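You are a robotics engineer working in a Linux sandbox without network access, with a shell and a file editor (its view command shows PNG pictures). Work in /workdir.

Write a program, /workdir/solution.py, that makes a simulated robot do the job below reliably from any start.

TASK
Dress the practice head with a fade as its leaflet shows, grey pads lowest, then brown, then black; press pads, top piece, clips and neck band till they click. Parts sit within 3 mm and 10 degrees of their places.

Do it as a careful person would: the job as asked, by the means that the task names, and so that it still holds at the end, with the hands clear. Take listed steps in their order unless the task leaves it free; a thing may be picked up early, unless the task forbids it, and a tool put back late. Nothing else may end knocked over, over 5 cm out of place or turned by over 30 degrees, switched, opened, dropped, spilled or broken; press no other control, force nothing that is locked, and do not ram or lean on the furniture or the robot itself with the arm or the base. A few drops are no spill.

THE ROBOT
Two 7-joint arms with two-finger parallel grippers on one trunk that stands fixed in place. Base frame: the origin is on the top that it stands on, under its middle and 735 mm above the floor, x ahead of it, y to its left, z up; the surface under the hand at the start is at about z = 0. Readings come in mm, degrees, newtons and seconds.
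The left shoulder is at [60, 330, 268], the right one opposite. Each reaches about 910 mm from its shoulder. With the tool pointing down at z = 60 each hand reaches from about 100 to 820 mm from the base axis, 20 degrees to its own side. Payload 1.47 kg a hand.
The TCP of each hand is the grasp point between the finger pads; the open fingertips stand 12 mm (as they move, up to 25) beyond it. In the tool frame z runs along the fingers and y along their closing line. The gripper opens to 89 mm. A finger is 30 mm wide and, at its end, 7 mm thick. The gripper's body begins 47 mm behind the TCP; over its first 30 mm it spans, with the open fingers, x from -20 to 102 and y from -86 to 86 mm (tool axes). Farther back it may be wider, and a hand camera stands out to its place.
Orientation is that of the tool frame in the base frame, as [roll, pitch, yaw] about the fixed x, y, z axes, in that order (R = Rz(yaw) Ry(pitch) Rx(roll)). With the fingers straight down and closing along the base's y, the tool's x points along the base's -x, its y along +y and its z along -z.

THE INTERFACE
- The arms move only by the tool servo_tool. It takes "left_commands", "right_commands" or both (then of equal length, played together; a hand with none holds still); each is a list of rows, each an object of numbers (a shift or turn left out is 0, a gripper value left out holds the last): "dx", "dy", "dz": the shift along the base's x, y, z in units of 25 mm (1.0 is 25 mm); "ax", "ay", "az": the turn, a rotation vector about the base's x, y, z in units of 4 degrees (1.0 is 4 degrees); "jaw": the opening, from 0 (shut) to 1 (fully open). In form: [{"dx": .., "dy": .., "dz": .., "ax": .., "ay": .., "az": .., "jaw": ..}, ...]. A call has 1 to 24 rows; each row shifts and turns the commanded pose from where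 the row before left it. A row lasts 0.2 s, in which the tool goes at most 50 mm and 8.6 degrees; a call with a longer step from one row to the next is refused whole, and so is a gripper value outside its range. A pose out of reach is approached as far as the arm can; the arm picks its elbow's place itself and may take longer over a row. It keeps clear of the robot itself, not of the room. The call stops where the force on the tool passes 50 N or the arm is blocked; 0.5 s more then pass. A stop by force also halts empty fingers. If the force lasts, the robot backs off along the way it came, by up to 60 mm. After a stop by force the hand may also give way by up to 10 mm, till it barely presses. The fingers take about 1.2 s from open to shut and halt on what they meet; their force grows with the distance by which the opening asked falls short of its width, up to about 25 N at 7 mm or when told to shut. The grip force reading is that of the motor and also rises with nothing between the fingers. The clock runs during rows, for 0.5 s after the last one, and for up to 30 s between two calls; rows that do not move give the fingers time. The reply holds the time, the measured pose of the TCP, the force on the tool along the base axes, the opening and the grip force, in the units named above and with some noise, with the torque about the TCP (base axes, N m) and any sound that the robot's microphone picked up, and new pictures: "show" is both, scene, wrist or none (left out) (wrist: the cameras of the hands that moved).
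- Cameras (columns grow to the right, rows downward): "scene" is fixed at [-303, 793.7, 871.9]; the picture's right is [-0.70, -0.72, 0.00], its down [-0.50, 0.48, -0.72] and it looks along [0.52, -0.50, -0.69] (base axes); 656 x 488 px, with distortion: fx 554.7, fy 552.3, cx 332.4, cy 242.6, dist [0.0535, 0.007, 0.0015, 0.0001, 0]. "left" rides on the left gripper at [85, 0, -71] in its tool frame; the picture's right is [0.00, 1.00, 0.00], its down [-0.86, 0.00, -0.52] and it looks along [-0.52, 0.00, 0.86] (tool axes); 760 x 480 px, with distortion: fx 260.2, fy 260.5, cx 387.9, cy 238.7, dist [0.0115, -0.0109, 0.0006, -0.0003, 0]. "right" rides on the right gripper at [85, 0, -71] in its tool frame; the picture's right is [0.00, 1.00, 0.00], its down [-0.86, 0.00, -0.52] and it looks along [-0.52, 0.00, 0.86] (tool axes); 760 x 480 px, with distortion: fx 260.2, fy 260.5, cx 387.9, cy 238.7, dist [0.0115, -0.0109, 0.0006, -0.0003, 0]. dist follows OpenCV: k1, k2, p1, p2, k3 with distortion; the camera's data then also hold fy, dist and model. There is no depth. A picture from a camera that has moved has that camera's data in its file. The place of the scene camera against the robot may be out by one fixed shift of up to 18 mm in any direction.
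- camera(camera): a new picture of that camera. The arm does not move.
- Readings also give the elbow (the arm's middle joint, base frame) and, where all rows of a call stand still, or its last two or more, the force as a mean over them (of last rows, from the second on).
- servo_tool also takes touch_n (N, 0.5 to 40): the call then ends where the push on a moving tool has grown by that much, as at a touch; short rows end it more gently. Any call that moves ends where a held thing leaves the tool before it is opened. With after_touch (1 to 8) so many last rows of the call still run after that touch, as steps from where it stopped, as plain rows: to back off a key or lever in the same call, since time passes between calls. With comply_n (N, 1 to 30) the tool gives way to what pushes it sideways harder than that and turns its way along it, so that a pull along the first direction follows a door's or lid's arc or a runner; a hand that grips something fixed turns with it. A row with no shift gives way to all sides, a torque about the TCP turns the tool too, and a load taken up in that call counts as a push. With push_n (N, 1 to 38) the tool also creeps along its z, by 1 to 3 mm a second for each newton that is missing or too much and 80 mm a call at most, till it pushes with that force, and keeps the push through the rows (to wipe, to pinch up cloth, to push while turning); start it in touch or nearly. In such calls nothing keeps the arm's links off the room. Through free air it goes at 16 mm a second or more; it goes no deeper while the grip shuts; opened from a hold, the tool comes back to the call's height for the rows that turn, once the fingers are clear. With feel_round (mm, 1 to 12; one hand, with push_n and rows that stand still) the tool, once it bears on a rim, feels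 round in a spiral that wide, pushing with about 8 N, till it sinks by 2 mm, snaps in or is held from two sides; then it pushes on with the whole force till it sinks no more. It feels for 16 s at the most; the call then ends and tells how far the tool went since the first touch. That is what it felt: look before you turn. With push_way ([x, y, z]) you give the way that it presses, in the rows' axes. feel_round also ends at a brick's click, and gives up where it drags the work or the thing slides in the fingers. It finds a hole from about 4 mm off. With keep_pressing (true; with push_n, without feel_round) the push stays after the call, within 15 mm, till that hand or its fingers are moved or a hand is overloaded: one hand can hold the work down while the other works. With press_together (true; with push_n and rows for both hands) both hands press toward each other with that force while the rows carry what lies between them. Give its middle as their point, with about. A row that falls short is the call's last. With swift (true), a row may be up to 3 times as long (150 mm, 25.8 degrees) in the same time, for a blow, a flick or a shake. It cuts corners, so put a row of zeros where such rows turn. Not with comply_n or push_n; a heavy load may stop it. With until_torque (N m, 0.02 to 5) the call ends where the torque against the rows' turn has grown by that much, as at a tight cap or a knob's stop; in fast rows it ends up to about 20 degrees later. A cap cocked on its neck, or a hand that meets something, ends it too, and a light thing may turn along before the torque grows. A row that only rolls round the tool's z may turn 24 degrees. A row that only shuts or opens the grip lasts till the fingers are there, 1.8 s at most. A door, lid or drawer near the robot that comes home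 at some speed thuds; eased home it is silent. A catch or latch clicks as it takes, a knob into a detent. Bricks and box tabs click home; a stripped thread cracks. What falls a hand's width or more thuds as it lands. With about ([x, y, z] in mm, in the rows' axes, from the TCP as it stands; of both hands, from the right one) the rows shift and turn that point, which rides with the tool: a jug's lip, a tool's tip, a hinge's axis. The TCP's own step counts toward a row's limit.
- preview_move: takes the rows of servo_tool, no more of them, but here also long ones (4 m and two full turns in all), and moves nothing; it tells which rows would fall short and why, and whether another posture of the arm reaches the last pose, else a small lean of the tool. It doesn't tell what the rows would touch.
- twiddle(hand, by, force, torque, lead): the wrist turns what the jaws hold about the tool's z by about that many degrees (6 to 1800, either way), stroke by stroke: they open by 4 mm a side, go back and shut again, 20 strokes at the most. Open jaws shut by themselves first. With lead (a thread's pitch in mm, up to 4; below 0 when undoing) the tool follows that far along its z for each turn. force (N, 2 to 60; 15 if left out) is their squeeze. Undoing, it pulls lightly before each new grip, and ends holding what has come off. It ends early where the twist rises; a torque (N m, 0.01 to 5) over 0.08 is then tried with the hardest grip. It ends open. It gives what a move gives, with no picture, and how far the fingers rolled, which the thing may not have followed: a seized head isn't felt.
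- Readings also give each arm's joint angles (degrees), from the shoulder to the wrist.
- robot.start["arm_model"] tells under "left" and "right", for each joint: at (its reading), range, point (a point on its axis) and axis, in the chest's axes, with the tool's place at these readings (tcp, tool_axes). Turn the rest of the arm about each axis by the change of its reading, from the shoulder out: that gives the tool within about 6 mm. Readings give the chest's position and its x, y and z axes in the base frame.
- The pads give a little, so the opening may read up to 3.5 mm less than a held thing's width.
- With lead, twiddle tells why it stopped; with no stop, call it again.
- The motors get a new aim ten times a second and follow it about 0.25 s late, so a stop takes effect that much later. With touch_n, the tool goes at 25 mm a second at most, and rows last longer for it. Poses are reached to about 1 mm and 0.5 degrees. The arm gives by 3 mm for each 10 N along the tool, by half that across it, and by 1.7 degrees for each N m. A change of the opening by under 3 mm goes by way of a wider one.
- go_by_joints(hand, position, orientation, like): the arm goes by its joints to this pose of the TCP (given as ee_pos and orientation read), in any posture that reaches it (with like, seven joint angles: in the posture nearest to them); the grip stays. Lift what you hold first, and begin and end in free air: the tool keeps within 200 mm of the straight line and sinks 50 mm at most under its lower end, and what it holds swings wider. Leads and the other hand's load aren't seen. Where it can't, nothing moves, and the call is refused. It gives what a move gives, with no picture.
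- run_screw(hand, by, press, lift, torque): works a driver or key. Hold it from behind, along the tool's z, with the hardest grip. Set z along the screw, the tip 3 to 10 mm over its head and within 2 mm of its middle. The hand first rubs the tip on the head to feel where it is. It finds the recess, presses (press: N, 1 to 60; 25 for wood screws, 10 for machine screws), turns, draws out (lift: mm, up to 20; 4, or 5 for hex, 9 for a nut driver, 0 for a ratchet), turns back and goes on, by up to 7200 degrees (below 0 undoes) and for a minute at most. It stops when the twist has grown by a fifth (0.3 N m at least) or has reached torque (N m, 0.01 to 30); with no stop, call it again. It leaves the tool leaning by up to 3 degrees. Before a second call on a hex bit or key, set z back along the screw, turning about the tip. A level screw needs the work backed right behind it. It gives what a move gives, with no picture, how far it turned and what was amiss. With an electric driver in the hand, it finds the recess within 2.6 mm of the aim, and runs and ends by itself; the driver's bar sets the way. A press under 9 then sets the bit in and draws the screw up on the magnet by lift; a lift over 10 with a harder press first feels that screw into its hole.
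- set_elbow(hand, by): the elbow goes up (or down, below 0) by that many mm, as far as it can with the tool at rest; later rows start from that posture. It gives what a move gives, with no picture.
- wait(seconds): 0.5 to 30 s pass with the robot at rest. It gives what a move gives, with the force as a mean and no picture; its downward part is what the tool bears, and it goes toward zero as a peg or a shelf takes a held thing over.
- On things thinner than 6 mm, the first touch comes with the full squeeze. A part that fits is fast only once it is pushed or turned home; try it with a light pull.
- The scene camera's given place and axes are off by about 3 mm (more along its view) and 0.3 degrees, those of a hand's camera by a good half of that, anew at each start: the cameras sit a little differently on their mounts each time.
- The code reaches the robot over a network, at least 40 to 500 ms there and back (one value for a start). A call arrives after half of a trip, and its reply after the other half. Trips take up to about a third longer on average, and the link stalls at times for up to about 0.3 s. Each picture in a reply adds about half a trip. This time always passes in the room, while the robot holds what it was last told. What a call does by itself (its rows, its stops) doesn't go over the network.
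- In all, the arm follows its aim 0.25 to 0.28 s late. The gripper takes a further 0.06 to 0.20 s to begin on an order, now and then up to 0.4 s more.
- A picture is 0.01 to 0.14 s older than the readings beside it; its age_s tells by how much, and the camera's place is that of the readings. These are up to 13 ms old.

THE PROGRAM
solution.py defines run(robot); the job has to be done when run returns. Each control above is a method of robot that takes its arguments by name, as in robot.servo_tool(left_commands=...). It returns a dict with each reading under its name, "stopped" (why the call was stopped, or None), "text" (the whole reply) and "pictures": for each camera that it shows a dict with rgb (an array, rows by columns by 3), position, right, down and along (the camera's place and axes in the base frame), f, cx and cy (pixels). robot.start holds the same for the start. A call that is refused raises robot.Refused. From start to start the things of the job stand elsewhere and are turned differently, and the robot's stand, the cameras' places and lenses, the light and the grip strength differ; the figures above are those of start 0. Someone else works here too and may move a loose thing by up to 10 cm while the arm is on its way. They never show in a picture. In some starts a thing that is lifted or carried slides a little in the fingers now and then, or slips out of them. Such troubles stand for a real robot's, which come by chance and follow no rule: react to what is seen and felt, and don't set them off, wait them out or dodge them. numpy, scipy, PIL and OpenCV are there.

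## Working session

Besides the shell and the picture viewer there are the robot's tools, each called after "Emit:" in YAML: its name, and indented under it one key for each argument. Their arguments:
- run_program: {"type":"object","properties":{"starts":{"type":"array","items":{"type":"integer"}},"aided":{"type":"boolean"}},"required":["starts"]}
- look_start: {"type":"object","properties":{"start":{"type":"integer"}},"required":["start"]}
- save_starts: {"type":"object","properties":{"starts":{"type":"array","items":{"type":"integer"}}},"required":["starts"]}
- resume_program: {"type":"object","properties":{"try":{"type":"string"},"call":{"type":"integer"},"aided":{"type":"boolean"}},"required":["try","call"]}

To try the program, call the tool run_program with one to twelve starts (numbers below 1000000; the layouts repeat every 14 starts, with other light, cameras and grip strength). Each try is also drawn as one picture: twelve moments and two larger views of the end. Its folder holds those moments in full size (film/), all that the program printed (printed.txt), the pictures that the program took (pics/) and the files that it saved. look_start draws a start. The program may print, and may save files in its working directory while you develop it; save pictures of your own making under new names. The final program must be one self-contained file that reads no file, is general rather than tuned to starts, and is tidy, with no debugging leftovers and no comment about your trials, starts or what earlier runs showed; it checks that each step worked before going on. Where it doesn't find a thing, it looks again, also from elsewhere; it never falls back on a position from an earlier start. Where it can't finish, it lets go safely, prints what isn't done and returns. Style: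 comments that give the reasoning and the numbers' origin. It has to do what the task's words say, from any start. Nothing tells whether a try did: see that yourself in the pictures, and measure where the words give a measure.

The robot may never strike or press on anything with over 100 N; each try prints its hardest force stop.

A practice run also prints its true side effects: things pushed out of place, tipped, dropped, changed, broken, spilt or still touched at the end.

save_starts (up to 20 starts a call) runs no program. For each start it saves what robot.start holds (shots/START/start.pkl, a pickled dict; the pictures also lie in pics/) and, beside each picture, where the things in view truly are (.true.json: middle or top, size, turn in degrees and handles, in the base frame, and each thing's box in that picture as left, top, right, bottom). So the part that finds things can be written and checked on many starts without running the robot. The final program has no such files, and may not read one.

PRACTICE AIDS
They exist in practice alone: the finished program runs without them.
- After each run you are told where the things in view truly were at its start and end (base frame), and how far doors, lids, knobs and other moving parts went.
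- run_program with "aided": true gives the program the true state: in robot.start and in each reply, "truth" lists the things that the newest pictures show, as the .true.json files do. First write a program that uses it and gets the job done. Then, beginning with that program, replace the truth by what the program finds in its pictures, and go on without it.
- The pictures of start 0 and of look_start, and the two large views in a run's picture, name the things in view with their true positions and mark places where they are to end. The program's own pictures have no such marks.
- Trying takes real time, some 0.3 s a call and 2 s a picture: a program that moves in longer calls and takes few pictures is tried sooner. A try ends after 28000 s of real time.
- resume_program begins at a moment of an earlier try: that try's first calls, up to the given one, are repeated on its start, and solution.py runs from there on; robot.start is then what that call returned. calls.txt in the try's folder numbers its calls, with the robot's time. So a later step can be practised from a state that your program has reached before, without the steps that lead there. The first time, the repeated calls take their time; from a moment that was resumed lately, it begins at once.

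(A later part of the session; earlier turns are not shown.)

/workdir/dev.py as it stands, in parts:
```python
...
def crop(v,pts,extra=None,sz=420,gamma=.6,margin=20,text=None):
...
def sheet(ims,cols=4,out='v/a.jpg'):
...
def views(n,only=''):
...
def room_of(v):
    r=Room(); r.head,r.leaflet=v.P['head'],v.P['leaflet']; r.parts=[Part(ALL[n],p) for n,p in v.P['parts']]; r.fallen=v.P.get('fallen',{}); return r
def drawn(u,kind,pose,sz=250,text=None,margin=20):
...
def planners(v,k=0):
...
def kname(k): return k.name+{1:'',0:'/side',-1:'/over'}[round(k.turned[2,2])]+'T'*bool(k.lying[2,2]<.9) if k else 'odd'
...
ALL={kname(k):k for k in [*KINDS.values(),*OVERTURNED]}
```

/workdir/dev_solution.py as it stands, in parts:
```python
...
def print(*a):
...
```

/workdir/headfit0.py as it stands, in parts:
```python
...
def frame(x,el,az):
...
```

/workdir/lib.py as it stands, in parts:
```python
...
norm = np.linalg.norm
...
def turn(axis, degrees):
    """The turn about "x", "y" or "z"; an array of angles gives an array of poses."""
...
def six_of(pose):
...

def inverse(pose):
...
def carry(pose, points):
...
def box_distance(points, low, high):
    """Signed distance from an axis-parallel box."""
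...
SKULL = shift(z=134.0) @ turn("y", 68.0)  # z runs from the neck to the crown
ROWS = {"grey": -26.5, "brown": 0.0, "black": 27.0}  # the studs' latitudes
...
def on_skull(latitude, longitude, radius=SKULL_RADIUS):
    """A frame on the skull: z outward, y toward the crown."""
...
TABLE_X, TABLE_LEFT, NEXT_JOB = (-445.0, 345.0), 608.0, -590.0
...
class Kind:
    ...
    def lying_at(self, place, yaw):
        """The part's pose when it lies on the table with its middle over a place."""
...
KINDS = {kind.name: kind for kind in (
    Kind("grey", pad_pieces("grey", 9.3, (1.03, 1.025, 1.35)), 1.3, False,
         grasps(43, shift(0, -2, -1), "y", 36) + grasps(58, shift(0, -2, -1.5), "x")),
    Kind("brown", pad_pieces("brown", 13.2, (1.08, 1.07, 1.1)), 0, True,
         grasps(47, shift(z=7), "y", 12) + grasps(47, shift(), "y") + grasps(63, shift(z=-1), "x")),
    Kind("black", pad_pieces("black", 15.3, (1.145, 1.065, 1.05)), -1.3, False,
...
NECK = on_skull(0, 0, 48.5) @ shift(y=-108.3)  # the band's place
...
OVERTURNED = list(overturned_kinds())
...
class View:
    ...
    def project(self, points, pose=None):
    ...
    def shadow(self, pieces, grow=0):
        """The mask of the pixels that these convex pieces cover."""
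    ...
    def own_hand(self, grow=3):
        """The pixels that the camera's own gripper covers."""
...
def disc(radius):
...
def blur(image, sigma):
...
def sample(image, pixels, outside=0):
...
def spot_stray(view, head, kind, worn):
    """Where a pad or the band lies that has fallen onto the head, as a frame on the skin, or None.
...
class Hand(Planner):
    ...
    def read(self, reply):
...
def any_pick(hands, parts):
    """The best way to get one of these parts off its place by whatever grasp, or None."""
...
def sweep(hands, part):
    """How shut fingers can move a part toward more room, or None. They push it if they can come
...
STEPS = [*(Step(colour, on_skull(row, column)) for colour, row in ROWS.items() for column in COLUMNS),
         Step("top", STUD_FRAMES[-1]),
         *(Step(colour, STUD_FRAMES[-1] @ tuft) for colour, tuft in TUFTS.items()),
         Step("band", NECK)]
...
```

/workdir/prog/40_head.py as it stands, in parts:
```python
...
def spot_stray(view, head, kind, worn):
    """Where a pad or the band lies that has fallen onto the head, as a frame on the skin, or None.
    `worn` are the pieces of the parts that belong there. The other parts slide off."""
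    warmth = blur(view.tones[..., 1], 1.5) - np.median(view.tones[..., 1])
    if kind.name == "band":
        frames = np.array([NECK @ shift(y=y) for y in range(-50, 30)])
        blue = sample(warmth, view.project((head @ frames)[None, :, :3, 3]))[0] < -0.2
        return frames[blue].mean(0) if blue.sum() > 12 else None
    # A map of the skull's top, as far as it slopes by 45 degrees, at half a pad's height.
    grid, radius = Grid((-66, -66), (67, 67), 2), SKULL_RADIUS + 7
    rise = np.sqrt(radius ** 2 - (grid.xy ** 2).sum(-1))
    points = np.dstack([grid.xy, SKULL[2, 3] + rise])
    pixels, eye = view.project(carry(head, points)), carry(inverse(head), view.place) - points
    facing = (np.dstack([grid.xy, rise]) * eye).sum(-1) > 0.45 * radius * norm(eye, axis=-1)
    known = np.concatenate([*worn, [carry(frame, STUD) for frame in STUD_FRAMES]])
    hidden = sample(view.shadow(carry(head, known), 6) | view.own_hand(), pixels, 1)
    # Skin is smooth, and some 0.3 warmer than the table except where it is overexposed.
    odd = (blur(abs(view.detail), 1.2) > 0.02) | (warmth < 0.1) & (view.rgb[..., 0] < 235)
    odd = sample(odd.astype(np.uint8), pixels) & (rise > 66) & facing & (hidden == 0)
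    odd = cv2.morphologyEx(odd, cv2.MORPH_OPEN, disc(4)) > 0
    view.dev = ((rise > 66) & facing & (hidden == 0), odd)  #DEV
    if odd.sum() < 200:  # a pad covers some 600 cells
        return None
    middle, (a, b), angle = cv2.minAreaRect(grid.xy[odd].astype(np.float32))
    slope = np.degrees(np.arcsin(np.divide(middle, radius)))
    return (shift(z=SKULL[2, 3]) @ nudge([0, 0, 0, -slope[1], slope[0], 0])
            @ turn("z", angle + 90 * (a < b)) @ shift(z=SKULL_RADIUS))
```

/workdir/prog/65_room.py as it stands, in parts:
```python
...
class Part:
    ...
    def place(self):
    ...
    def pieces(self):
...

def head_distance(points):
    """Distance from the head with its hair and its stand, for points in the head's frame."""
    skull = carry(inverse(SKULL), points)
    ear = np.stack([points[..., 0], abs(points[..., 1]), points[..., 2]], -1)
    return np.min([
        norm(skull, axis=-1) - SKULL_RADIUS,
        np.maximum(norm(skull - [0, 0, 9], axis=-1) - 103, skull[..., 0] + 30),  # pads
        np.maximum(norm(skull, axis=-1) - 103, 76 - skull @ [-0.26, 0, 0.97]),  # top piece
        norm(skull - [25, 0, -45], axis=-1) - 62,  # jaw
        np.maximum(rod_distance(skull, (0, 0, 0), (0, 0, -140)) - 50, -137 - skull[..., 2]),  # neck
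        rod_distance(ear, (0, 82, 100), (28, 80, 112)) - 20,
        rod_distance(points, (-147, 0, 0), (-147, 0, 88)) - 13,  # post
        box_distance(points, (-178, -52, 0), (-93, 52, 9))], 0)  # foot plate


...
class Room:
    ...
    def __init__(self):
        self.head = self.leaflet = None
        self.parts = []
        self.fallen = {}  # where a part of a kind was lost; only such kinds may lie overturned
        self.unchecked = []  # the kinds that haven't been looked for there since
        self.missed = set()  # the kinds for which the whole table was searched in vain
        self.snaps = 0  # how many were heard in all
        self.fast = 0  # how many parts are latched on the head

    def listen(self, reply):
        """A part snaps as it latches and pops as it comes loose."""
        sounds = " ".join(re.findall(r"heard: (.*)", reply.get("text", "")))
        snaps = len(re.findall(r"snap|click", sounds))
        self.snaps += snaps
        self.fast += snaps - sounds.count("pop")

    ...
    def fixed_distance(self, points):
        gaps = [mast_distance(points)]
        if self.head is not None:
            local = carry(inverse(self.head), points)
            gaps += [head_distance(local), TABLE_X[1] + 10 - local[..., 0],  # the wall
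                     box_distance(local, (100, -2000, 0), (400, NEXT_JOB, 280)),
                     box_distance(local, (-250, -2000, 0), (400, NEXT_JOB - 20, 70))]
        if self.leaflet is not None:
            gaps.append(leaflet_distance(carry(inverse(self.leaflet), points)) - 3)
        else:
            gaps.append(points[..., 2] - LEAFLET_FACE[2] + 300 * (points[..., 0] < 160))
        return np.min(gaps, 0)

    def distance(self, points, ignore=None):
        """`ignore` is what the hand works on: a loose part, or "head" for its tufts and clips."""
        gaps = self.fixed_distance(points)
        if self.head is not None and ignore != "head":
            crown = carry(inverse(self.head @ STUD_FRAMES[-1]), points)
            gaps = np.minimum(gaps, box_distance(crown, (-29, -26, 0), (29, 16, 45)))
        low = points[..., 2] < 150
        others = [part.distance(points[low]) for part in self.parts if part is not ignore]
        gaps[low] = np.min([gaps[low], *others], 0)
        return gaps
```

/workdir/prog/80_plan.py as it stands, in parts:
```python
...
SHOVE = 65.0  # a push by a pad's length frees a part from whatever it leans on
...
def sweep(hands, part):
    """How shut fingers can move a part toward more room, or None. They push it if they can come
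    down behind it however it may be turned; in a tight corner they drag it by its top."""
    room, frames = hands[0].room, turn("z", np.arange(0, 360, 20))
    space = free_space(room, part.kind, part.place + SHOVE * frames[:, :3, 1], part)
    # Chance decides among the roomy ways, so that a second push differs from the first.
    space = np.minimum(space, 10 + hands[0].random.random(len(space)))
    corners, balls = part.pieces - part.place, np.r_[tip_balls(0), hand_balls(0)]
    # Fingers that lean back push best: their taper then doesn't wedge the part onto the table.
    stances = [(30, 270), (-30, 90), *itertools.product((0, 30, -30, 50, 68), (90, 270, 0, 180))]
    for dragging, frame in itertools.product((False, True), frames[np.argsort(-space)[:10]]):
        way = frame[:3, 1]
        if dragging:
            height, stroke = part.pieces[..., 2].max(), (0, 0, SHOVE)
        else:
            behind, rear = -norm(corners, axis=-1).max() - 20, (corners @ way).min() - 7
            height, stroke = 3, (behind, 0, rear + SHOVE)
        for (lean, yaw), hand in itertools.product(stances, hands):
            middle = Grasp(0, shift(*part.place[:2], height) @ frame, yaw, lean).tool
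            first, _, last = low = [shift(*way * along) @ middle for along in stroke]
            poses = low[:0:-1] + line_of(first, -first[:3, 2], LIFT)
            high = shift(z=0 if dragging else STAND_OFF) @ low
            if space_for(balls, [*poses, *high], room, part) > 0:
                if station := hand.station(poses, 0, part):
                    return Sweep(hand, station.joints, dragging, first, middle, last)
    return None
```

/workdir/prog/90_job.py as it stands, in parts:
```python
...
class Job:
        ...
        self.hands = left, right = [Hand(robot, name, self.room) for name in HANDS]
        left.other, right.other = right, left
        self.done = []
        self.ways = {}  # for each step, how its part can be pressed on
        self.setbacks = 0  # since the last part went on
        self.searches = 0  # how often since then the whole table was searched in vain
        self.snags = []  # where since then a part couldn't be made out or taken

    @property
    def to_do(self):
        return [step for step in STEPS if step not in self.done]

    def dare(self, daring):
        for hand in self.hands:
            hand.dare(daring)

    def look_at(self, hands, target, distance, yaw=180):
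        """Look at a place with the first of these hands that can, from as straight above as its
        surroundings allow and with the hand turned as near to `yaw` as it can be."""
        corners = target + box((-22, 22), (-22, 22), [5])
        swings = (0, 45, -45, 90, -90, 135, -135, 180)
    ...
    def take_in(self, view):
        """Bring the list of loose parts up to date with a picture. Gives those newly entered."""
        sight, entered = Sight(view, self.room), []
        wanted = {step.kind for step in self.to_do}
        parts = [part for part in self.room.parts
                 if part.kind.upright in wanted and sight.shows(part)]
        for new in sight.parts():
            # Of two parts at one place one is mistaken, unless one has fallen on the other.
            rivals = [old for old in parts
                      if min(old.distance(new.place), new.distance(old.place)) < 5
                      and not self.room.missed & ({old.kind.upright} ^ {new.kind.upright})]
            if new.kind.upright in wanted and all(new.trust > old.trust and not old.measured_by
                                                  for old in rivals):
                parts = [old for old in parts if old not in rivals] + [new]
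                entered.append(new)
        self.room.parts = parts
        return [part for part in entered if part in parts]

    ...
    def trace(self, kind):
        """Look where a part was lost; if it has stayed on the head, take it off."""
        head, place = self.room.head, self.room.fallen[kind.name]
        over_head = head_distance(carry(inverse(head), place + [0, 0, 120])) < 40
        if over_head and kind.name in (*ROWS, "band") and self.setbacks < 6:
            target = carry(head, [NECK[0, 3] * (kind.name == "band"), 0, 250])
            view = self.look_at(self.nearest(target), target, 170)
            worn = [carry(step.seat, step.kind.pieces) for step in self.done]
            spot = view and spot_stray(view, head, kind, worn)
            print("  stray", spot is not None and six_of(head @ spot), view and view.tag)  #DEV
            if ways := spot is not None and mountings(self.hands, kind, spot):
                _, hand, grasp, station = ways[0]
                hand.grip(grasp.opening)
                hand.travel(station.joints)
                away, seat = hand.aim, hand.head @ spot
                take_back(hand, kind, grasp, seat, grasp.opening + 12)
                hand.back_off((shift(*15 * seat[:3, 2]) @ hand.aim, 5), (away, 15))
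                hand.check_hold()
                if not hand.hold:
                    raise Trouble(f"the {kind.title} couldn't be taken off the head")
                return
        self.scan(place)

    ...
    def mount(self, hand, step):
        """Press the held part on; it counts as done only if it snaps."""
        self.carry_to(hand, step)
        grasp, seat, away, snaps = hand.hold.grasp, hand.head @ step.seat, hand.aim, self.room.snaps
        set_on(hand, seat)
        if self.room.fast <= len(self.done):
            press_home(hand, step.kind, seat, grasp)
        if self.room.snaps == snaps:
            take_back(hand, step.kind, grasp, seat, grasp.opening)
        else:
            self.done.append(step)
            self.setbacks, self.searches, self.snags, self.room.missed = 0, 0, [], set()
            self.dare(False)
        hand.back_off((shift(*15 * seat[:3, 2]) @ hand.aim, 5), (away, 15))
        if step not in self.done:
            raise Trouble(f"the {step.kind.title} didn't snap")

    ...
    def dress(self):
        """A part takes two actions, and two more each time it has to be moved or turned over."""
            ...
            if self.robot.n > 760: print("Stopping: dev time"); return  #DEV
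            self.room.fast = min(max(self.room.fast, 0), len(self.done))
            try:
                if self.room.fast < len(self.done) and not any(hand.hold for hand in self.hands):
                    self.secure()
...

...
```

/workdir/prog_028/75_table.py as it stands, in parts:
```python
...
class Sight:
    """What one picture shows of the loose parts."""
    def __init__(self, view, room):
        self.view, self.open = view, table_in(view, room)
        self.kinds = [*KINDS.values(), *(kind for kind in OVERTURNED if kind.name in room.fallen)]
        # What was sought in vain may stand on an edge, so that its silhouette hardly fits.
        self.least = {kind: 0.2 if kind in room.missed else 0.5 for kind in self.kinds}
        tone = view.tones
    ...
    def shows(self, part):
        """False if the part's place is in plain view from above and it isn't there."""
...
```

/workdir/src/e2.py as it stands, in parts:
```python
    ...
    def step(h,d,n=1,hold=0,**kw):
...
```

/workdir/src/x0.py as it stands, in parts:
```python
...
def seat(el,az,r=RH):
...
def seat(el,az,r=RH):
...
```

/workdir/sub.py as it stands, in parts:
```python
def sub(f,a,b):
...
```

View /workdir/v/a.jpg

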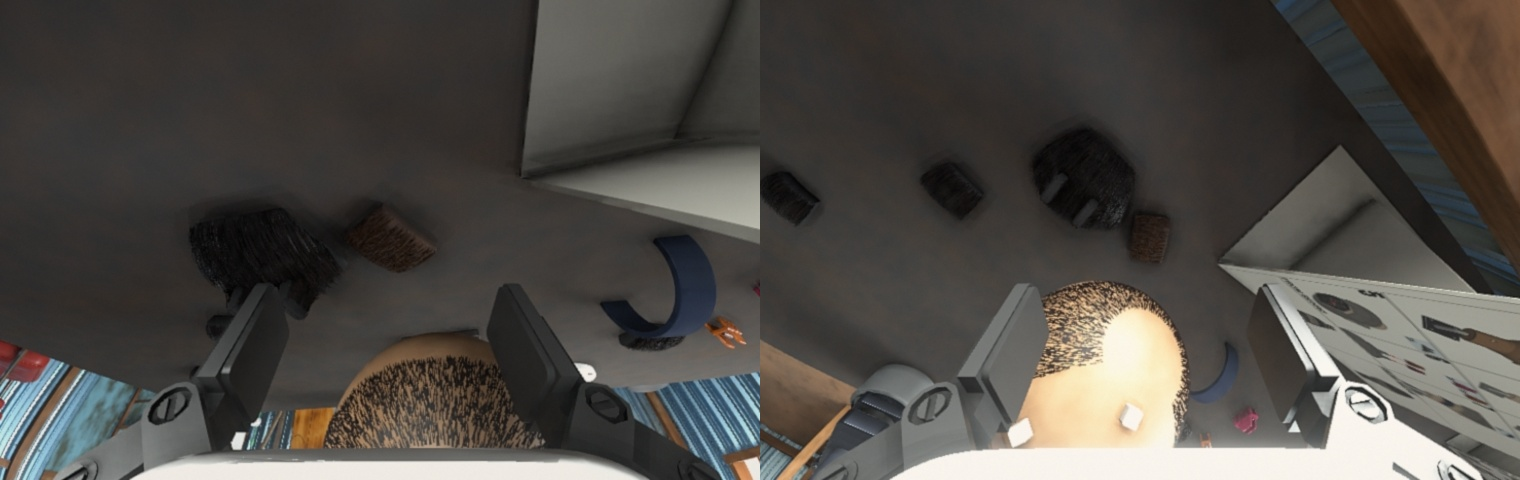

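```bash
cd /workdir && python - <<'E'
from sub import sub
f='prog/65_room.py'
sub(f,'''def head_distance(points):
    """Distance from the head with its hair and its stand, for points in the head's frame."""
''','''def head_distance(points):
    """Distance from the head with its pads and its stand, for points in the head's frame."""
''')
sub(f,'''        np.maximum(norm(skull, axis=-1) - 103, 76 - skull @ [-0.26, 0, 0.97]),  # top piece
''','')
sub(f,'''                     box_distance(local, (-250, -2000, 0), (400, NEXT_JOB - 20, 70))]
''','''                     box_distance(local, (-250, -2000, 0), (400, NEXT_JOB - 20, 70))]
        if self.crowned:
            skull = carry(inverse(SKULL), local)
            gaps.append(np.maximum(norm(skull, axis=-1) - 103, 76 - skull @ [-0.26, 0, 0.97]))
''')
sub(f,'if self.head is not None and ignore != "head":','if self.crowned and ignore != "head":')
sub(f,'''        self.parts = []
        self.fallen''','''        self.crowned = False  # whether the top piece is on
        self.parts = []
        self.fallen''')
sub('prog/90_job.py','''            self.done.append(step)
''','''            self.done.append(step)
            self.room.crowned |= step.kind.name == "top"
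''')
sub('dev.py',"r.fallen=v.P.get('fallen',{}); return r","r.fallen=v.P.get('fallen',{}); r.crowned=v.P['step']>9; return r")
E
sh build.sh; python t_sweep.py 29.7:272 474 -141; cat > t_b.py <<'E'
from dev import *
import sys
run,num=sys.argv[1].split(':'); v=list(views(run,'^'+num).values())[0]
room,H=planners(v,int(run.split('.')[1])%14); p=min(room.parts,key=lambda p:norm(p.place[:2]-list(map(float,sys.argv[2:4]))))
p.pose=p.kind.lying_at(np.array(sys.argv[2:4],float),float(sys.argv[4]))
for alone in (0,1):
  if alone: room.parts=[p]
  for d in (False,True):
    for h in H: h.dare(d); h.joints=h.rest
    s=sweep(H,p); k=any_pick(H,[p]); print(alone,d,s and (s.hand.name,s.dragging,(s.last-s.first)[:3,3],s.first[:3,2]),k and (k.hand.name,round(k.merit),k.grasp.lean))
E
python t_b.py 29.7:272 474 -141 31
```

```text
brown [ 479.89 -137.99    9.91]
False t 0.5 ('right', True, array([ -0.,  43.,  30.,  78., -11.,  93.,  21.]), array([64.01, 11.29,  0.  ]), array([-0.49, -0.09, -0.87])) 2
  pick t 1.7 None
True t 0.5 ('right', True, array([ -0.,  43.,  30.,  78., -11.,  93.,  21.]), array([64.01, 11.29,  0.  ]), array([-0.49, -0.09, -0.87])) 3
  pick t 1.6 None
0 False ('right', True, array([64.01, 11.29,  0.  ]), array([-0.49, -0.09, -0.87])) None
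0 True ('right', True, array([64.01, 11.29,  0.  ]), array([-0.49, -0.09, -0.87])) None
1 False ('right', True, array([64.01, 11.29,  0.  ]), array([-0.49, -0.09, -0.87])) ('right', -42, -36)
1 True ('right', True, array([64.01, 11.29,  0.  ]), array([-0.49, -0.09, -0.87])) ('right', -42, -36)
```

```bash
cd /workdir && grep -A2 "stray" runs/029*/trace.txt | grep -v "^--\|felt a touch" | sed 's/runs.029_start//; s/.trace.txt//; s/  */ /g' | cut -c1-130 | grep "stray\|gap"; python - <<'E'
from dev import *
ims=[]
for r in (2,3,5,9,0,11):
    for v in list(views('29.%d'%r,'trace').values())[:3]:
        head=v.P['head']; kind=STEPS[v.P['step']].kind
        f=spot_stray(v,head,kind,[carry(s.seat,s.kind.pieces) for s in STEPS[:v.P['step']]])
        d=getattr(v,'dev',None); print(r,v.tag,d and (d[0].sum(),d[1].sum()))
        ims.append(drawn(v,kind,head@(f if f is not None else STEPS[v.P['step']].seat),sz=280,text='%d %s %s'%(r,v.tag,f is not None),margin=150))
sheet(ims[:15],5)
E
```

```text
0: stray False 576_trace
11: stray False 335_trace
11: stray [ 175.9 -104.6 125.6 17.3 -17.3 -88.8] 623_trace
2: stray [411.8 40.3 215.9 20.8 17.2 85.7] 286_trace
2- gap 15.8 48.5
2: stray [404.2 28.5 217.5 27.1 -1.5 125.9] 302_trace
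2- gap 0.0 48.5
2: stray [404.9 27.3 217. 22.2 9.8 70.5] 319_trace
2- gap 0.0 48.5
2: stray [411.2 25.6 214.1 26.9 11.7 75.4] 335_trace
2- gap 0.1 48.5
2: stray [409.4 26.9 215.1 30.8 1.7 116.2] 351_trace
2- gap 0.0 48.5
2: stray False 615_trace
3: stray False 179_trace
3: stray [388.2 -10.1 221.7 9.9 4.2 89.6] 509_trace
4: stray False 353_trace
4: stray False 462_trace
5: stray False 085_trace
5: stray False 271_trace
5: stray False 625_trace
6: stray False 304_trace
7: stray False 379_trace
9: stray False 411_trace
9: stray False 628_trace
2 286_trace (np.int64(982), np.int64(541))
2 302_trace (np.int64(976), np.int64(471))
2 319_trace (np.int64(852), np.int64(445))
3 179_trace (np.int64(1790), np.int64(0))
3 509_trace (np.int64(990), np.int64(351))
5 085_trace (np.int64(2193), np.int64(0))
5 271_trace (np.int64(1794), np.int64(0))
5 625_trace (np.int64(1394), np.int64(0))
9 411_trace (np.int64(461), np.int64(0))
9 628_trace None
0 576_trace None
11 335_trace (np.int64(981), np.int64(0))
11 623_trace None
```

View /workdir/v/a.jpg

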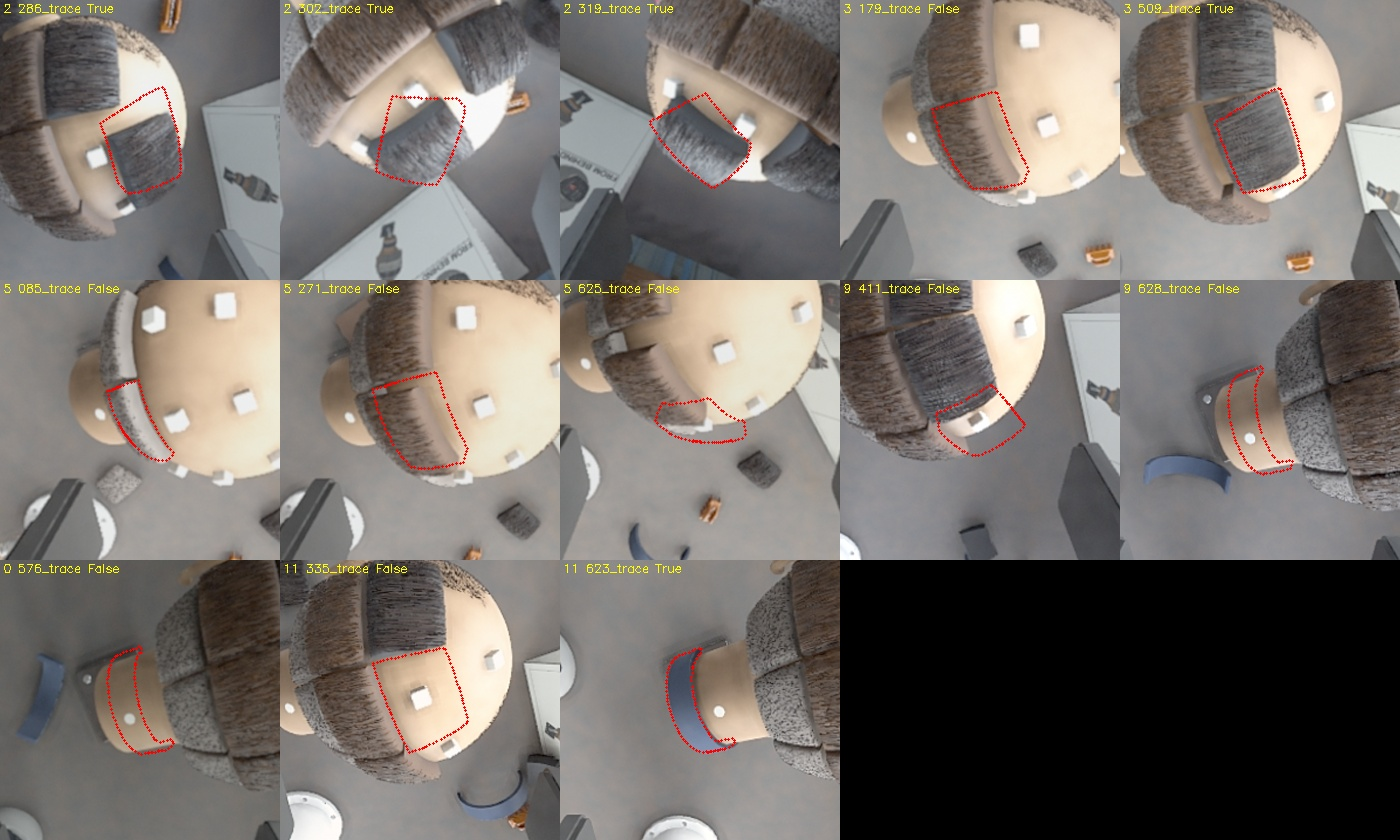

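```bash
cd /workdir && cat t_at.py; python - <<'E'
from dev import *
ims=[]
for run,p,rx in (('29.4',(566,-147,14),'^(4[7-9]|5[0-4])'),('29.7',(363,-257,21),'^(38|39|4[0-4])'),('29.3',(610,101,42),'^(6[3-9]|7)')):
    got=[]
    for v in views(run,rx).values():
        u=v.project(np.array(p,float)); r=room_of(v)
        if 30<u[0]<730 and 30<u[1]<450 and not v.own_hand()[int(u[1]),int(u[0])]: got.append((norm(v.place-p),v,u))
    got.sort(key=lambda g:g[0]); print(run,six_of(v.P['leaflet']),len(got),[(t['name'],t['centre'],t.get('tilt')) for t in got[0][1].P['truth'] if norm(np.subtract(t['centre'],p))<70])
    for d,v,u in got[:10:2]: ims.append(crop(v,u[None],sz=280,margin=170,text=run+' '+v.tag))
    while len(ims)%5: ims.append(ims[0]*0)
sheet(ims,5)
E
```

```text
"""t_at.py run x y z regex: crops round a place"""
from dev import *
import sys
run=sys.argv[1]; p=np.array(list(map(float,sys.argv[2:5]))); V=views(run,sys.argv[5]); ims=[]
for v in V.values():
    u=v.project(p)
    if not(20<u[0]<740 and 20<u[1]<460) or norm(v.place-p)>420: continue
    T=[(NAMES[t['name']],t['centre'],t.get('tilt')) for t in v.P['truth'] if t['name'] in NAMES and norm(np.array(t['centre'])-p)<70]
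    r=v.focal[0]*65/carry(inverse(v.pose),p)[2]; im=crop(v,np.array([u-r,u+r]),sz=240,text=v.tag,margin=0); ims.append(im); print(v.tag,T)
    if len(ims)>=12: break
sheet(ims,6)
29.4 [ 444.65 -354.75    0.      0.      0.     -0.25] 11 [('long hair pad', [567.0, -146.0, 14.0], 4)]
29.7 [ 508.4  -440.71    0.      0.      0.      0.07] 14 [('long hair pad', [361.0, -256.0, 21.0], 76)]
29.3 [ 494.34 -314.5     0.      0.      0.     -0.17] 10 [('top hair piece', [610.0, 101.0, 42.0], 52), ('neck band', [561.0, 89.0, 28.0], 0)]
```

View /workdir/v/a.jpg

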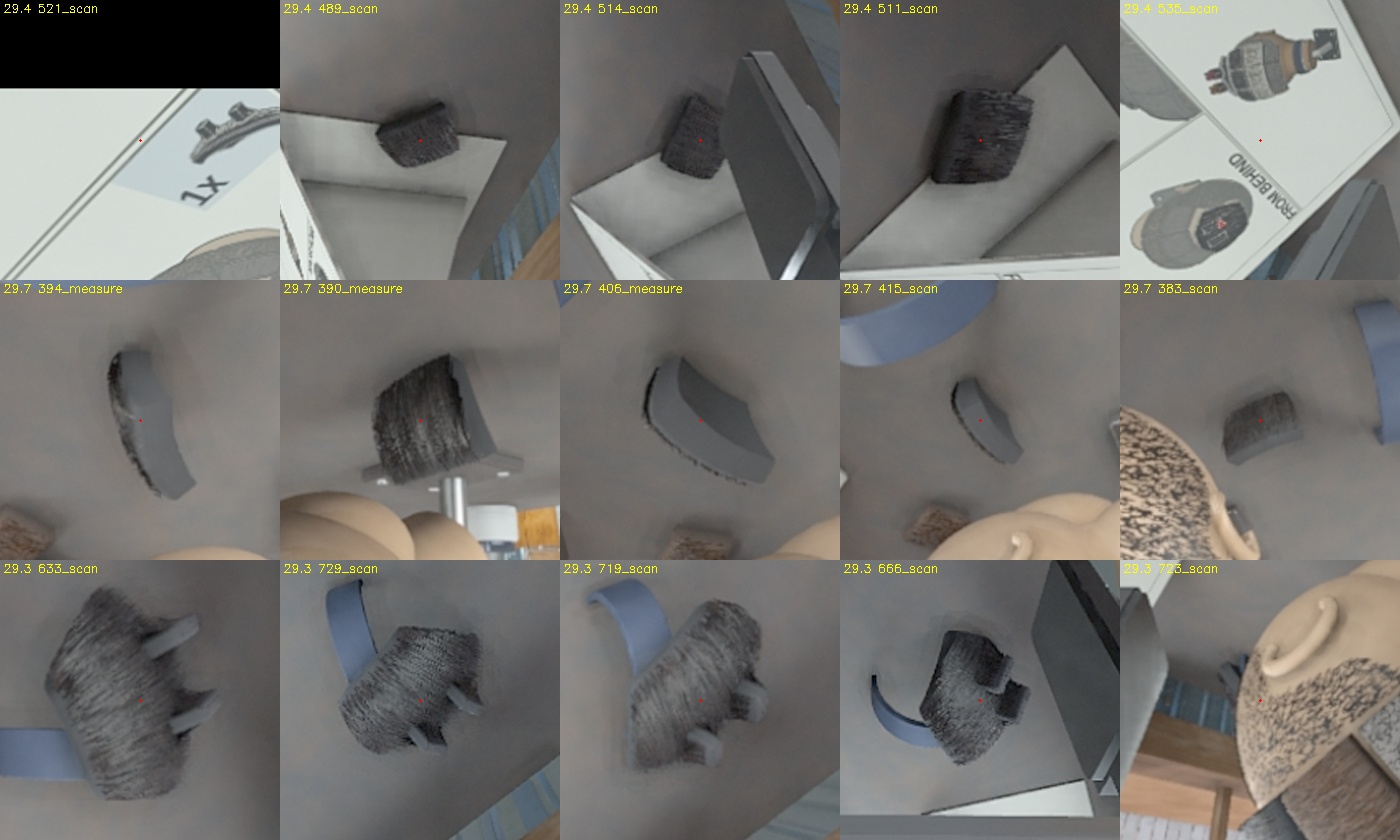

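```bash
cd /workdir && python - <<'E'
from sub import sub
f='prog/65_room.py'
sub(f,"        self.crowned = False  # whether the top piece is on\n","        self.wanted = set(KINDS.values())  # the kinds that are still to be put on\n")
sub(f,'''    def listen(self, reply):''','''    @property
    def crowned(self):
        return KINDS["top"] not in self.wanted

    def listen(self, reply):''')
f='prog/90_job.py'
sub(f,'''            self.room.crowned |= step.kind.name == "top"
''','')
sub(f,'''        sight, entered = Sight(view, self.room), []
        wanted = {step.kind for step in self.to_do}
        parts = [part for part in self.room.parts
                 if part.kind.upright in wanted and sight.shows(part)]
''','''        sight, entered = Sight(view, self.room), []
        parts = [part for part in self.room.parts
                 if part.kind.upright in self.room.wanted and sight.shows(part)]
''')
sub(f,'''            if new.kind.upright in wanted and all(new.trust > old.trust and not old.measured_by
                                                  for old in rivals):
''','''            if all(new.trust > old.trust and not old.measured_by for old in rivals):
''')
sub(f,'''            self.room.fast = min(max(self.room.fast, 0), len(self.done))
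''','''            self.room.fast = min(max(self.room.fast, 0), len(self.done))
            self.room.wanted = {step.kind for step in self.to_do}
''')
sub('prog/75_table.py','''        self.kinds = [*KINDS.values(), *(kind for kind in OVERTURNED if kind.name in room.fallen)]
''','''        kinds = [*KINDS.values(), *(kind for kind in OVERTURNED if kind.name in room.fallen)]
        self.kinds = [kind for kind in kinds if kind.upright in room.wanted]
''')
sub('dev.py',"r.crowned=v.P['step']>9;","r.wanted={s.kind for s in STEPS[v.P['step']:]};")
sub('prog/80_plan.py','''            height, stroke = part.pieces[..., 2].max(), (0, 0, SHOVE)
''','''            ahead = 0.45 * (corners @ way).max()
            height, stroke = part.pieces[..., 2].max(), (ahead, ahead, ahead + SHOVE)
''')
E
sh build.sh; python t_sweep.py 29.4:535 566 -147;  python t_sweep.py 29.7:390 363 -257; python t_sweep.py 29.7:394 363 -257; python t_sweep.py 29.7:406 363 -257; python - <<'E'
from dev import *
for v in views('29.3','^(633|666|719|729)').values():
    r=room_of(v); r.missed={KINDS['top']}
    print(v.tag,[(kname(p.kind),p.place.round(),round(p.overlap,2),round(p.trust,2)) for p in Sight(v,r).parts()])
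E
sh tr2.sh 029_start7 | sed -n 75,95p;  sh tr2.sh 029_start11 | grep -A28 "drops the black"
```

```text
orange [441.54   1.71  14.3 ]
False t 0.1 ('left', False, array([ -4.,  37., -35.,  94.,  -1.,  76., -46.]), array([80.55, 14.2 ,  0.  ]), array([-0.49, -0.09, -0.87])) 2
  pick t 0.2 ('left', np.float64(-19.950121000687773), -12, 1)
True t 0.0 ('left', False, array([ -4.,  37., -35.,  94.,  -1.,  76., -46.]), array([80.55, 14.2 ,  0.  ]), array([-0.49, -0.09, -0.87])) 2
  pick t 0.2 ('left', np.float64(-19.950121000687773), -12, 1)
black [ 365.31 -243.1    10.32]
False t 0.7 None None
  pick t 1.1 ('right', np.float64(-57.293387442265626), -48, 1)
True t 0.7 None None
  pick t 1.0 ('right', np.float64(-57.293387442265626), -48, 1)
black [ 354.68 -247.77   10.32]
False t 0.5 ('right', True, array([ 45., -63., -83., 160., 153., -28., 120.]), array([-41.78, -49.79,   0.  ]), array([ 0.49,  0.59, -0.64])) 1
  pick t 0.9 ('right', np.float64(-84.12096259156795), -36, 1)
True t 0.5 ('right', True, array([ 45., -62., -83., 160., 154., -28., 117.]), array([-41.78, -49.79,   0.  ]), array([ 0.49,  0.59, -0.64])) 1
  pick t 1.0 ('right', np.float64(-84.47166857038651), -36, 1)
black [ 353.27 -247.19   10.32]
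False t 0.5 ('right', True, array([  27.,  -21.,  -51.,  156., -155.,  -31.,  -94.]), array([-41.78, -49.79,   0.  ]), array([ 0.32,  0.38, -0.87])) 1
  pick t 0.9 ('right', np.float64(-106.45200846872233), -48, 2)
True t 0.4 ('right', True, array([  27.,  -20.,  -51.,  156., -154.,  -31.,  -95.]), array([-41.78, -49.79,   0.  ]), array([ 0.32,  0.38, -0.87])) 1
  pick t 0.9 ('right', np.float64(-105.90971479615891), -48, 2)
633_scan [('top', array([607.,  96.,  24.]), 0.55, np.float64(0.51))]
666_scan [('top', array([602.,  75.,  24.]), 0.69, np.float64(0.58))]
719_scan [('top', array([611., 119.,  24.]), 0.44, np.float64(0.37)), ('orange', array([ 372., -310.,   14.]), 0.79, np.float64(0.93)), ('pink', array([ 304., -372.,   14.]), 0.84, np.float64(0.89))]
729_scan [('top', array([608.,  95.,  24.]), 0.64, np.float64(0.58)), ('orange', array([ 372., -309.,   14.]), 0.77, np.float64(0.8))]
!no hand can get at the black pad.
 seen black/over [ 375.5 -248.6 10.7] -83 ov 0.73 fit 0.21 lead 0.02 moved 23 167 ERR [-5.6 15.5] 1 406_measure
!the black pad didn't show clearly where it was expected.
 seen black/over [ 359.3 -218.7 10.7] 97 ov 0.55 fit 0.29 lead 0.06 moved 33 180 ERR [37.2 -2.6] -179 411_measure
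!the black pad didn't show clearly where it was expected.
!no hand can get at the black pad.
!no black pad is to be seen.
!no hand can get at the black pad.
black right RELAY w 48.5 lean -24 merit -61 [ 349.2 -274.3 10.3] #484
 SHOVE black [ 349.2 -274.3 10.3]
 top 36.41120017027047 height 26.41120017027047
 shoved False [ 41. -25.2 27.9] [ 75.9 -43.8 0. ] stopped in row 13 (right hand): the force on the tool changed by as much as was 
 seen black/over [ 369.5 -256.6 10.7] -70 ov 0.53 fit 0.17 lead 0.07 moved 38 65 ERR [1.8 6.4] 12 498_measure
!the black pad didn't show clearly where it was expected.
 seen black [ 382.9 -254.1 10.3] 101 ov 0.31 fit 0.12 lead 0.02 moved 21 172 ERR [ -1.1 -19.7] -177 502_measure
!the black pad didn't show clearly where it was expected.
 seen black [ 364. -245. 10.3] 134 ov 0.57 fit 0.23 lead 0.05 moved 22 33 ERR [ 7.9 -8.7] -144 505_measure
!the black pad didn't show clearly where it was expected.
The test SKIPS black pad dev
 seen top [481.7 -39.1 23.6] -93 ov 0.83 fit 0.56 lead 0.15 moved 2 2 ERR [0.2 1.2] -1 510_measure
top right RELAY w 50 lean -36 merit -35 [481.7 -39.1 23.6] #510
The test drops the black pad over the head at [ 342. -103. 285.] tilt 5 call 328
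 stray False 335_trace
 seen black [216.6 9.6 10.3] -104 ov 0.84 fit 0.55 lead 0.22 moved 1 2 ERR [ 0.7 -1.1] -0 339_measure
black right RELAY w 48.5 lean -24 merit -17 [216.6 9.6 10.3] #339
 aside -14.0 -14.0 [200. 98.1 4.2 -1.3 0. 0. ]
 haul (-2, 0, 7)
 seen black [200.7 99.8 10.3] -2 ov 0.88 fit 0.62 lead 0.23 moved 1 2 ERR [-0.3 -1. ] -2 357_measure
black right direct w 48.5 lean 0 merit -15 [200.7 99.8 10.3] #357
 seen black/over [ 444.3 -348.8 10.7] 67 ov 0.72 fit 0.43 lead 0.18 moved 14 19 ERR [-1.2 5.8] 164 390_measure
 seen black/over [ 445.8 -353.2 10.7] 65 ov 0.71 fit 0.39 lead 0.11 moved 5 2 ERR [-4.7 2.6] 162 396_measure
 seen black/over [ 449.8 -353.6 10.7] 66 ov 0.63 fit 0.49 lead 0.25 moved 4 0 ERR [-3.3 -1.1] 163 399_measure
!no hand can get at the black pad.
 SHOVE black/over [ 449.8 -353.6 10.7]
 shoved True [-42.3 48.7 5.7] [-41.8 49.8 0. ] None
black/over right RELAY w 48.5 lean 0 merit -16 [ 407.5 -304.8 10.7] #405
 seen black/over [ 445. -343.9 10.7] -89 ov 0.72 fit 0.53 lead 0.06 moved 21 82 ERR [-4.1 2.2] -3 411_measure
 seen black/over [ 440.1 -351.3 10.7] 83 ov 0.75 fit 0.39 lead 0.11 moved 8 173 ERR [-3.6 2.6] 169 415_measure
 seen black/over [ 440.8 -348.2 10.7] 97 ov 0.75 fit 0.44 lead 0.26 moved 3 13 ERR [0. 2.4] -177 420_measure
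!no hand can get at the black pad.
 SHOVE black/over [ 440.8 -348.2 10.7]
 top 31.18201917648286 height 21.18201917648286
 shoved False [ 0.5 86.2 22.7] [ 0. 86.9 0. ] None
 seen black/over [ 431.2 -320.8 10.7] 103 ov 0.83 fit 0.59 lead 0.15 moved 38 6 ERR [0.3 0.9] 178 435_measure
black/over right RELAY w 62 lean 6 merit -34 [ 431.2 -320.8 10.7] #435
 meeting -11 48.5
 aside -27.0 -27.0 [421.3 281.3 4.2 -0.6 -1.5 135. ]
 haul (-12, 0, 13)
 seen black [420.3 279. 10.3] 134 ov 0.86 fit 0.77 lead 0.18 moved 1 1 ERR [-0.2 -0. ] -0 472_measure
black right direct w 48.5 lean 0 merit -27 [420.3 279. 10.3] #472
```

```bash
cd /workdir && python - <<'E'
from sub import sub
f='prog/40_head.py'
s=open(f).read()
i=s.index("    # A map of the skull's top")
s=s[:i]+'''    # Skin is smooth, and some 0.3 warmer than the table except where it is overexposed.
    odd = (blur(abs(view.detail), 1.2) > 0.02) | (warmth < 0.1) & (view.rgb[..., 0] < 235)
    votes = 2 * cv2.morphologyEx(odd.astype(np.float32), cv2.MORPH_OPEN, disc(13)) - 1  # no studs
    votes[(view.shadow(carry(head, worn), 3) | view.own_hand()) > 0] = -0.3
    frames = on_skull(*np.mgrid[-30:56:2, -40:41:2].reshape(2, -1))
    eye = carry(inverse(head), view.place) - frames[:, :3, 3]
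    frames = frames[(frames[:, :3, 2] * eye).sum(1) > 0.7 * norm(eye, axis=1)]
    frames = (frames[:, None] @ turn("z", np.arange(-90, 90, 10))).reshape(-1, 4, 4)
    tops = np.c_[kind.pieces[:, 1::2].mean(1), np.ones(len(kind.pieces))]
    pixels = view.project(tops @ (head @ frames)[:, :3].transpose(0, 2, 1))
    votes = sample(blur(votes, 4), pixels, -1).mean(1)
    view.dev = votes.max()  #DEV
    return frames[votes.argmax()] if votes.max() > 0.45 else None
'''
open(f,'w').write(s)
f='prog/90_job.py'
sub(f,'''            target = carry(head, [NECK[0, 3] * (kind.name == "band"), 0, 250])
''','''            seat = next(step.seat for step in STEPS if step.kind is kind)
            target = carry(head, [1.3 * seat[0, 3], 0, 250])
''')
sub(f,"worn = [carry(step.seat, step.kind.pieces) for step in self.done]","worn = [piece for step in self.done\n                    for piece in carry(head @ step.seat, step.kind.pieces)]")
sub('prog/40_head.py',"view.shadow(carry(head, worn), 3)","view.shadow(worn, 3)")
E
cat > t_s3.py <<'E'
from dev import *
import sys
ims=[]
for arg in sys.argv[2:]:
    run,rx=arg.split(':'); sc=[]
    for v in views(run,rx).values():
        head=v.P['head']; kind=STEPS[min(v.P['step'],12)].kind
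        if head is None or kind.name not in ROWS: continue
        p=carry(head,[0,0,200]); up=v.place-p; u=v.project(p)
        if up[2]<.75*norm(up) or not(120<u[0]<640 and 80<u[1]<330): continue
        worn=[q for s in STEPS[:v.P['step']] for q in carry(head@s.seat,s.kind.pieces)]
        if v.P['hold']: worn+=list(carry(v.tool@v.P['hold'][2],ALL[v.P['hold'][0]].pieces))
        t=time.time(); f=spot_stray(v,head,kind,worn); sc.append(round(float(v.dev),2))
        if f is not None: ims.append(drawn(v,kind,head@f,sz=240,text='%s %s %.2f'%(run,v.tag,v.dev),margin=150))
    print(run,sorted(sc)[::-1][:int(sys.argv[1])],'%.2f'%(time.time()-t))
if ims: sheet(ims[:12],6)
E
sh build.sh; python t_s3.py 3 28.31:. 28.33:. 28.37:. 28.38:. 29.10:.; python t_s3.py 9 29.2:trace 29.3:trace 29.5:trace 29.9:trace 29.11:trace 29.4:trace 27.29:^877
```

```text
28.31 [0.2, 0.02, -0.01] 0.07
28.33 [0.36, 0.31, 0.16] 0.07
28.37 [-0.05, -0.07, -0.11] 0.08
28.38 [0.85, 0.37, 0.06] 0.07
29.10 [0.92, 0.82, 0.67] 0.07
29.2 [1.0, 1.0, 1.0, 1.0, 0.99, -0.01] 0.08
29.3 [0.95, -0.01] 0.08
29.5 [0.13, 0.12, 0.05] 0.07
29.9 [0.22] 0.07
29.11 [0.22] 0.07
29.4 [0.22, 0.19] 0.07
27.29 [0.92] 0.08
```

View /workdir/v/a.jpg

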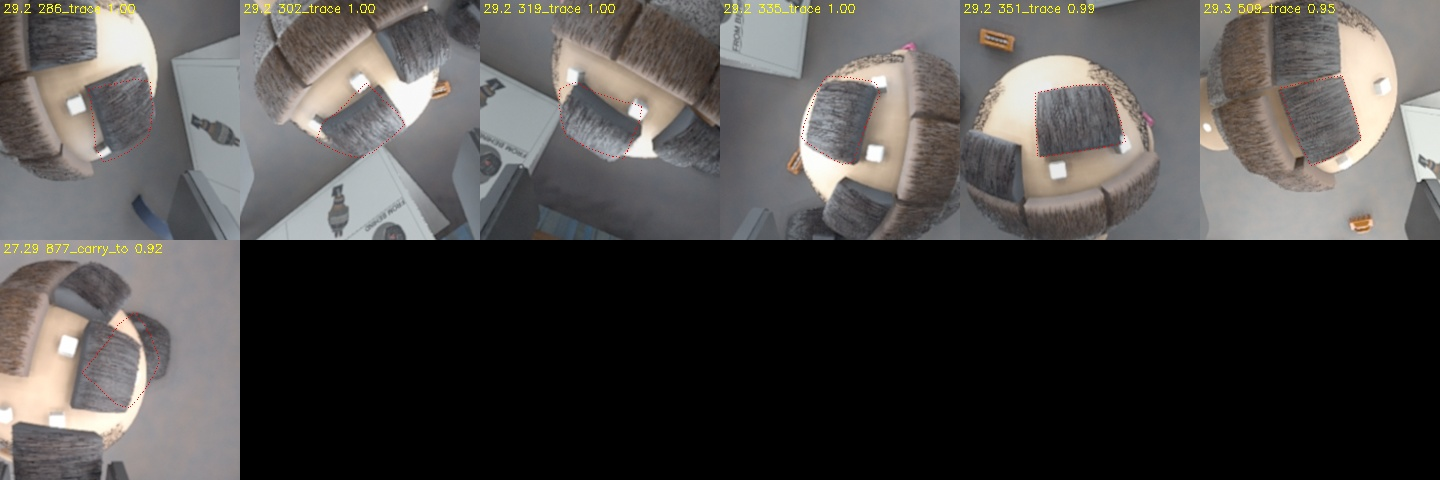

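```bash
cd /workdir && python t_s3.py 3 28.38:. 29.10:. && cp v/a.jpg v/b.jpg; sed "s/STEPS\[:v.P\['step'\]\]/STEPS[:v.P['step']-1]/; s/kind=STEPS\[min(v.P\['step'\],12)\].kind/kind=STEPS[v.P['step']-1].kind/; s/if head is None or/if v.P['step'] not in (2,5) or head is None or/; s/up\[2\]<.75/up[2]<.6/" t_s3.py > t_s4.py; python t_s4.py 4 29.5:trace 29.0:. 29.1:. 29.6:. 29.8:. 29.9:. 29.10:. 29.11:. 2>&1 | tail -9; python - <<'E'
import cv2,numpy as np
cv2.imwrite('v/a.jpg',np.vstack([cv2.imread('v/b.jpg'),cv2.imread('v/a.jpg')]))
E
```

```text
28.38 [0.85, 0.37, 0.06] 0.08
29.10 [0.92, 0.82, 0.67] 0.07
29.5 [0.13] 0.08
29.0 [] 1.31
29.1 [] 2.01
29.6 [] 2.90
29.8 [] 3.87
29.9 [] 5.12
29.10 [0.24, -0.19] 0.06
29.11 [0.78, 0.78] 0.07
```

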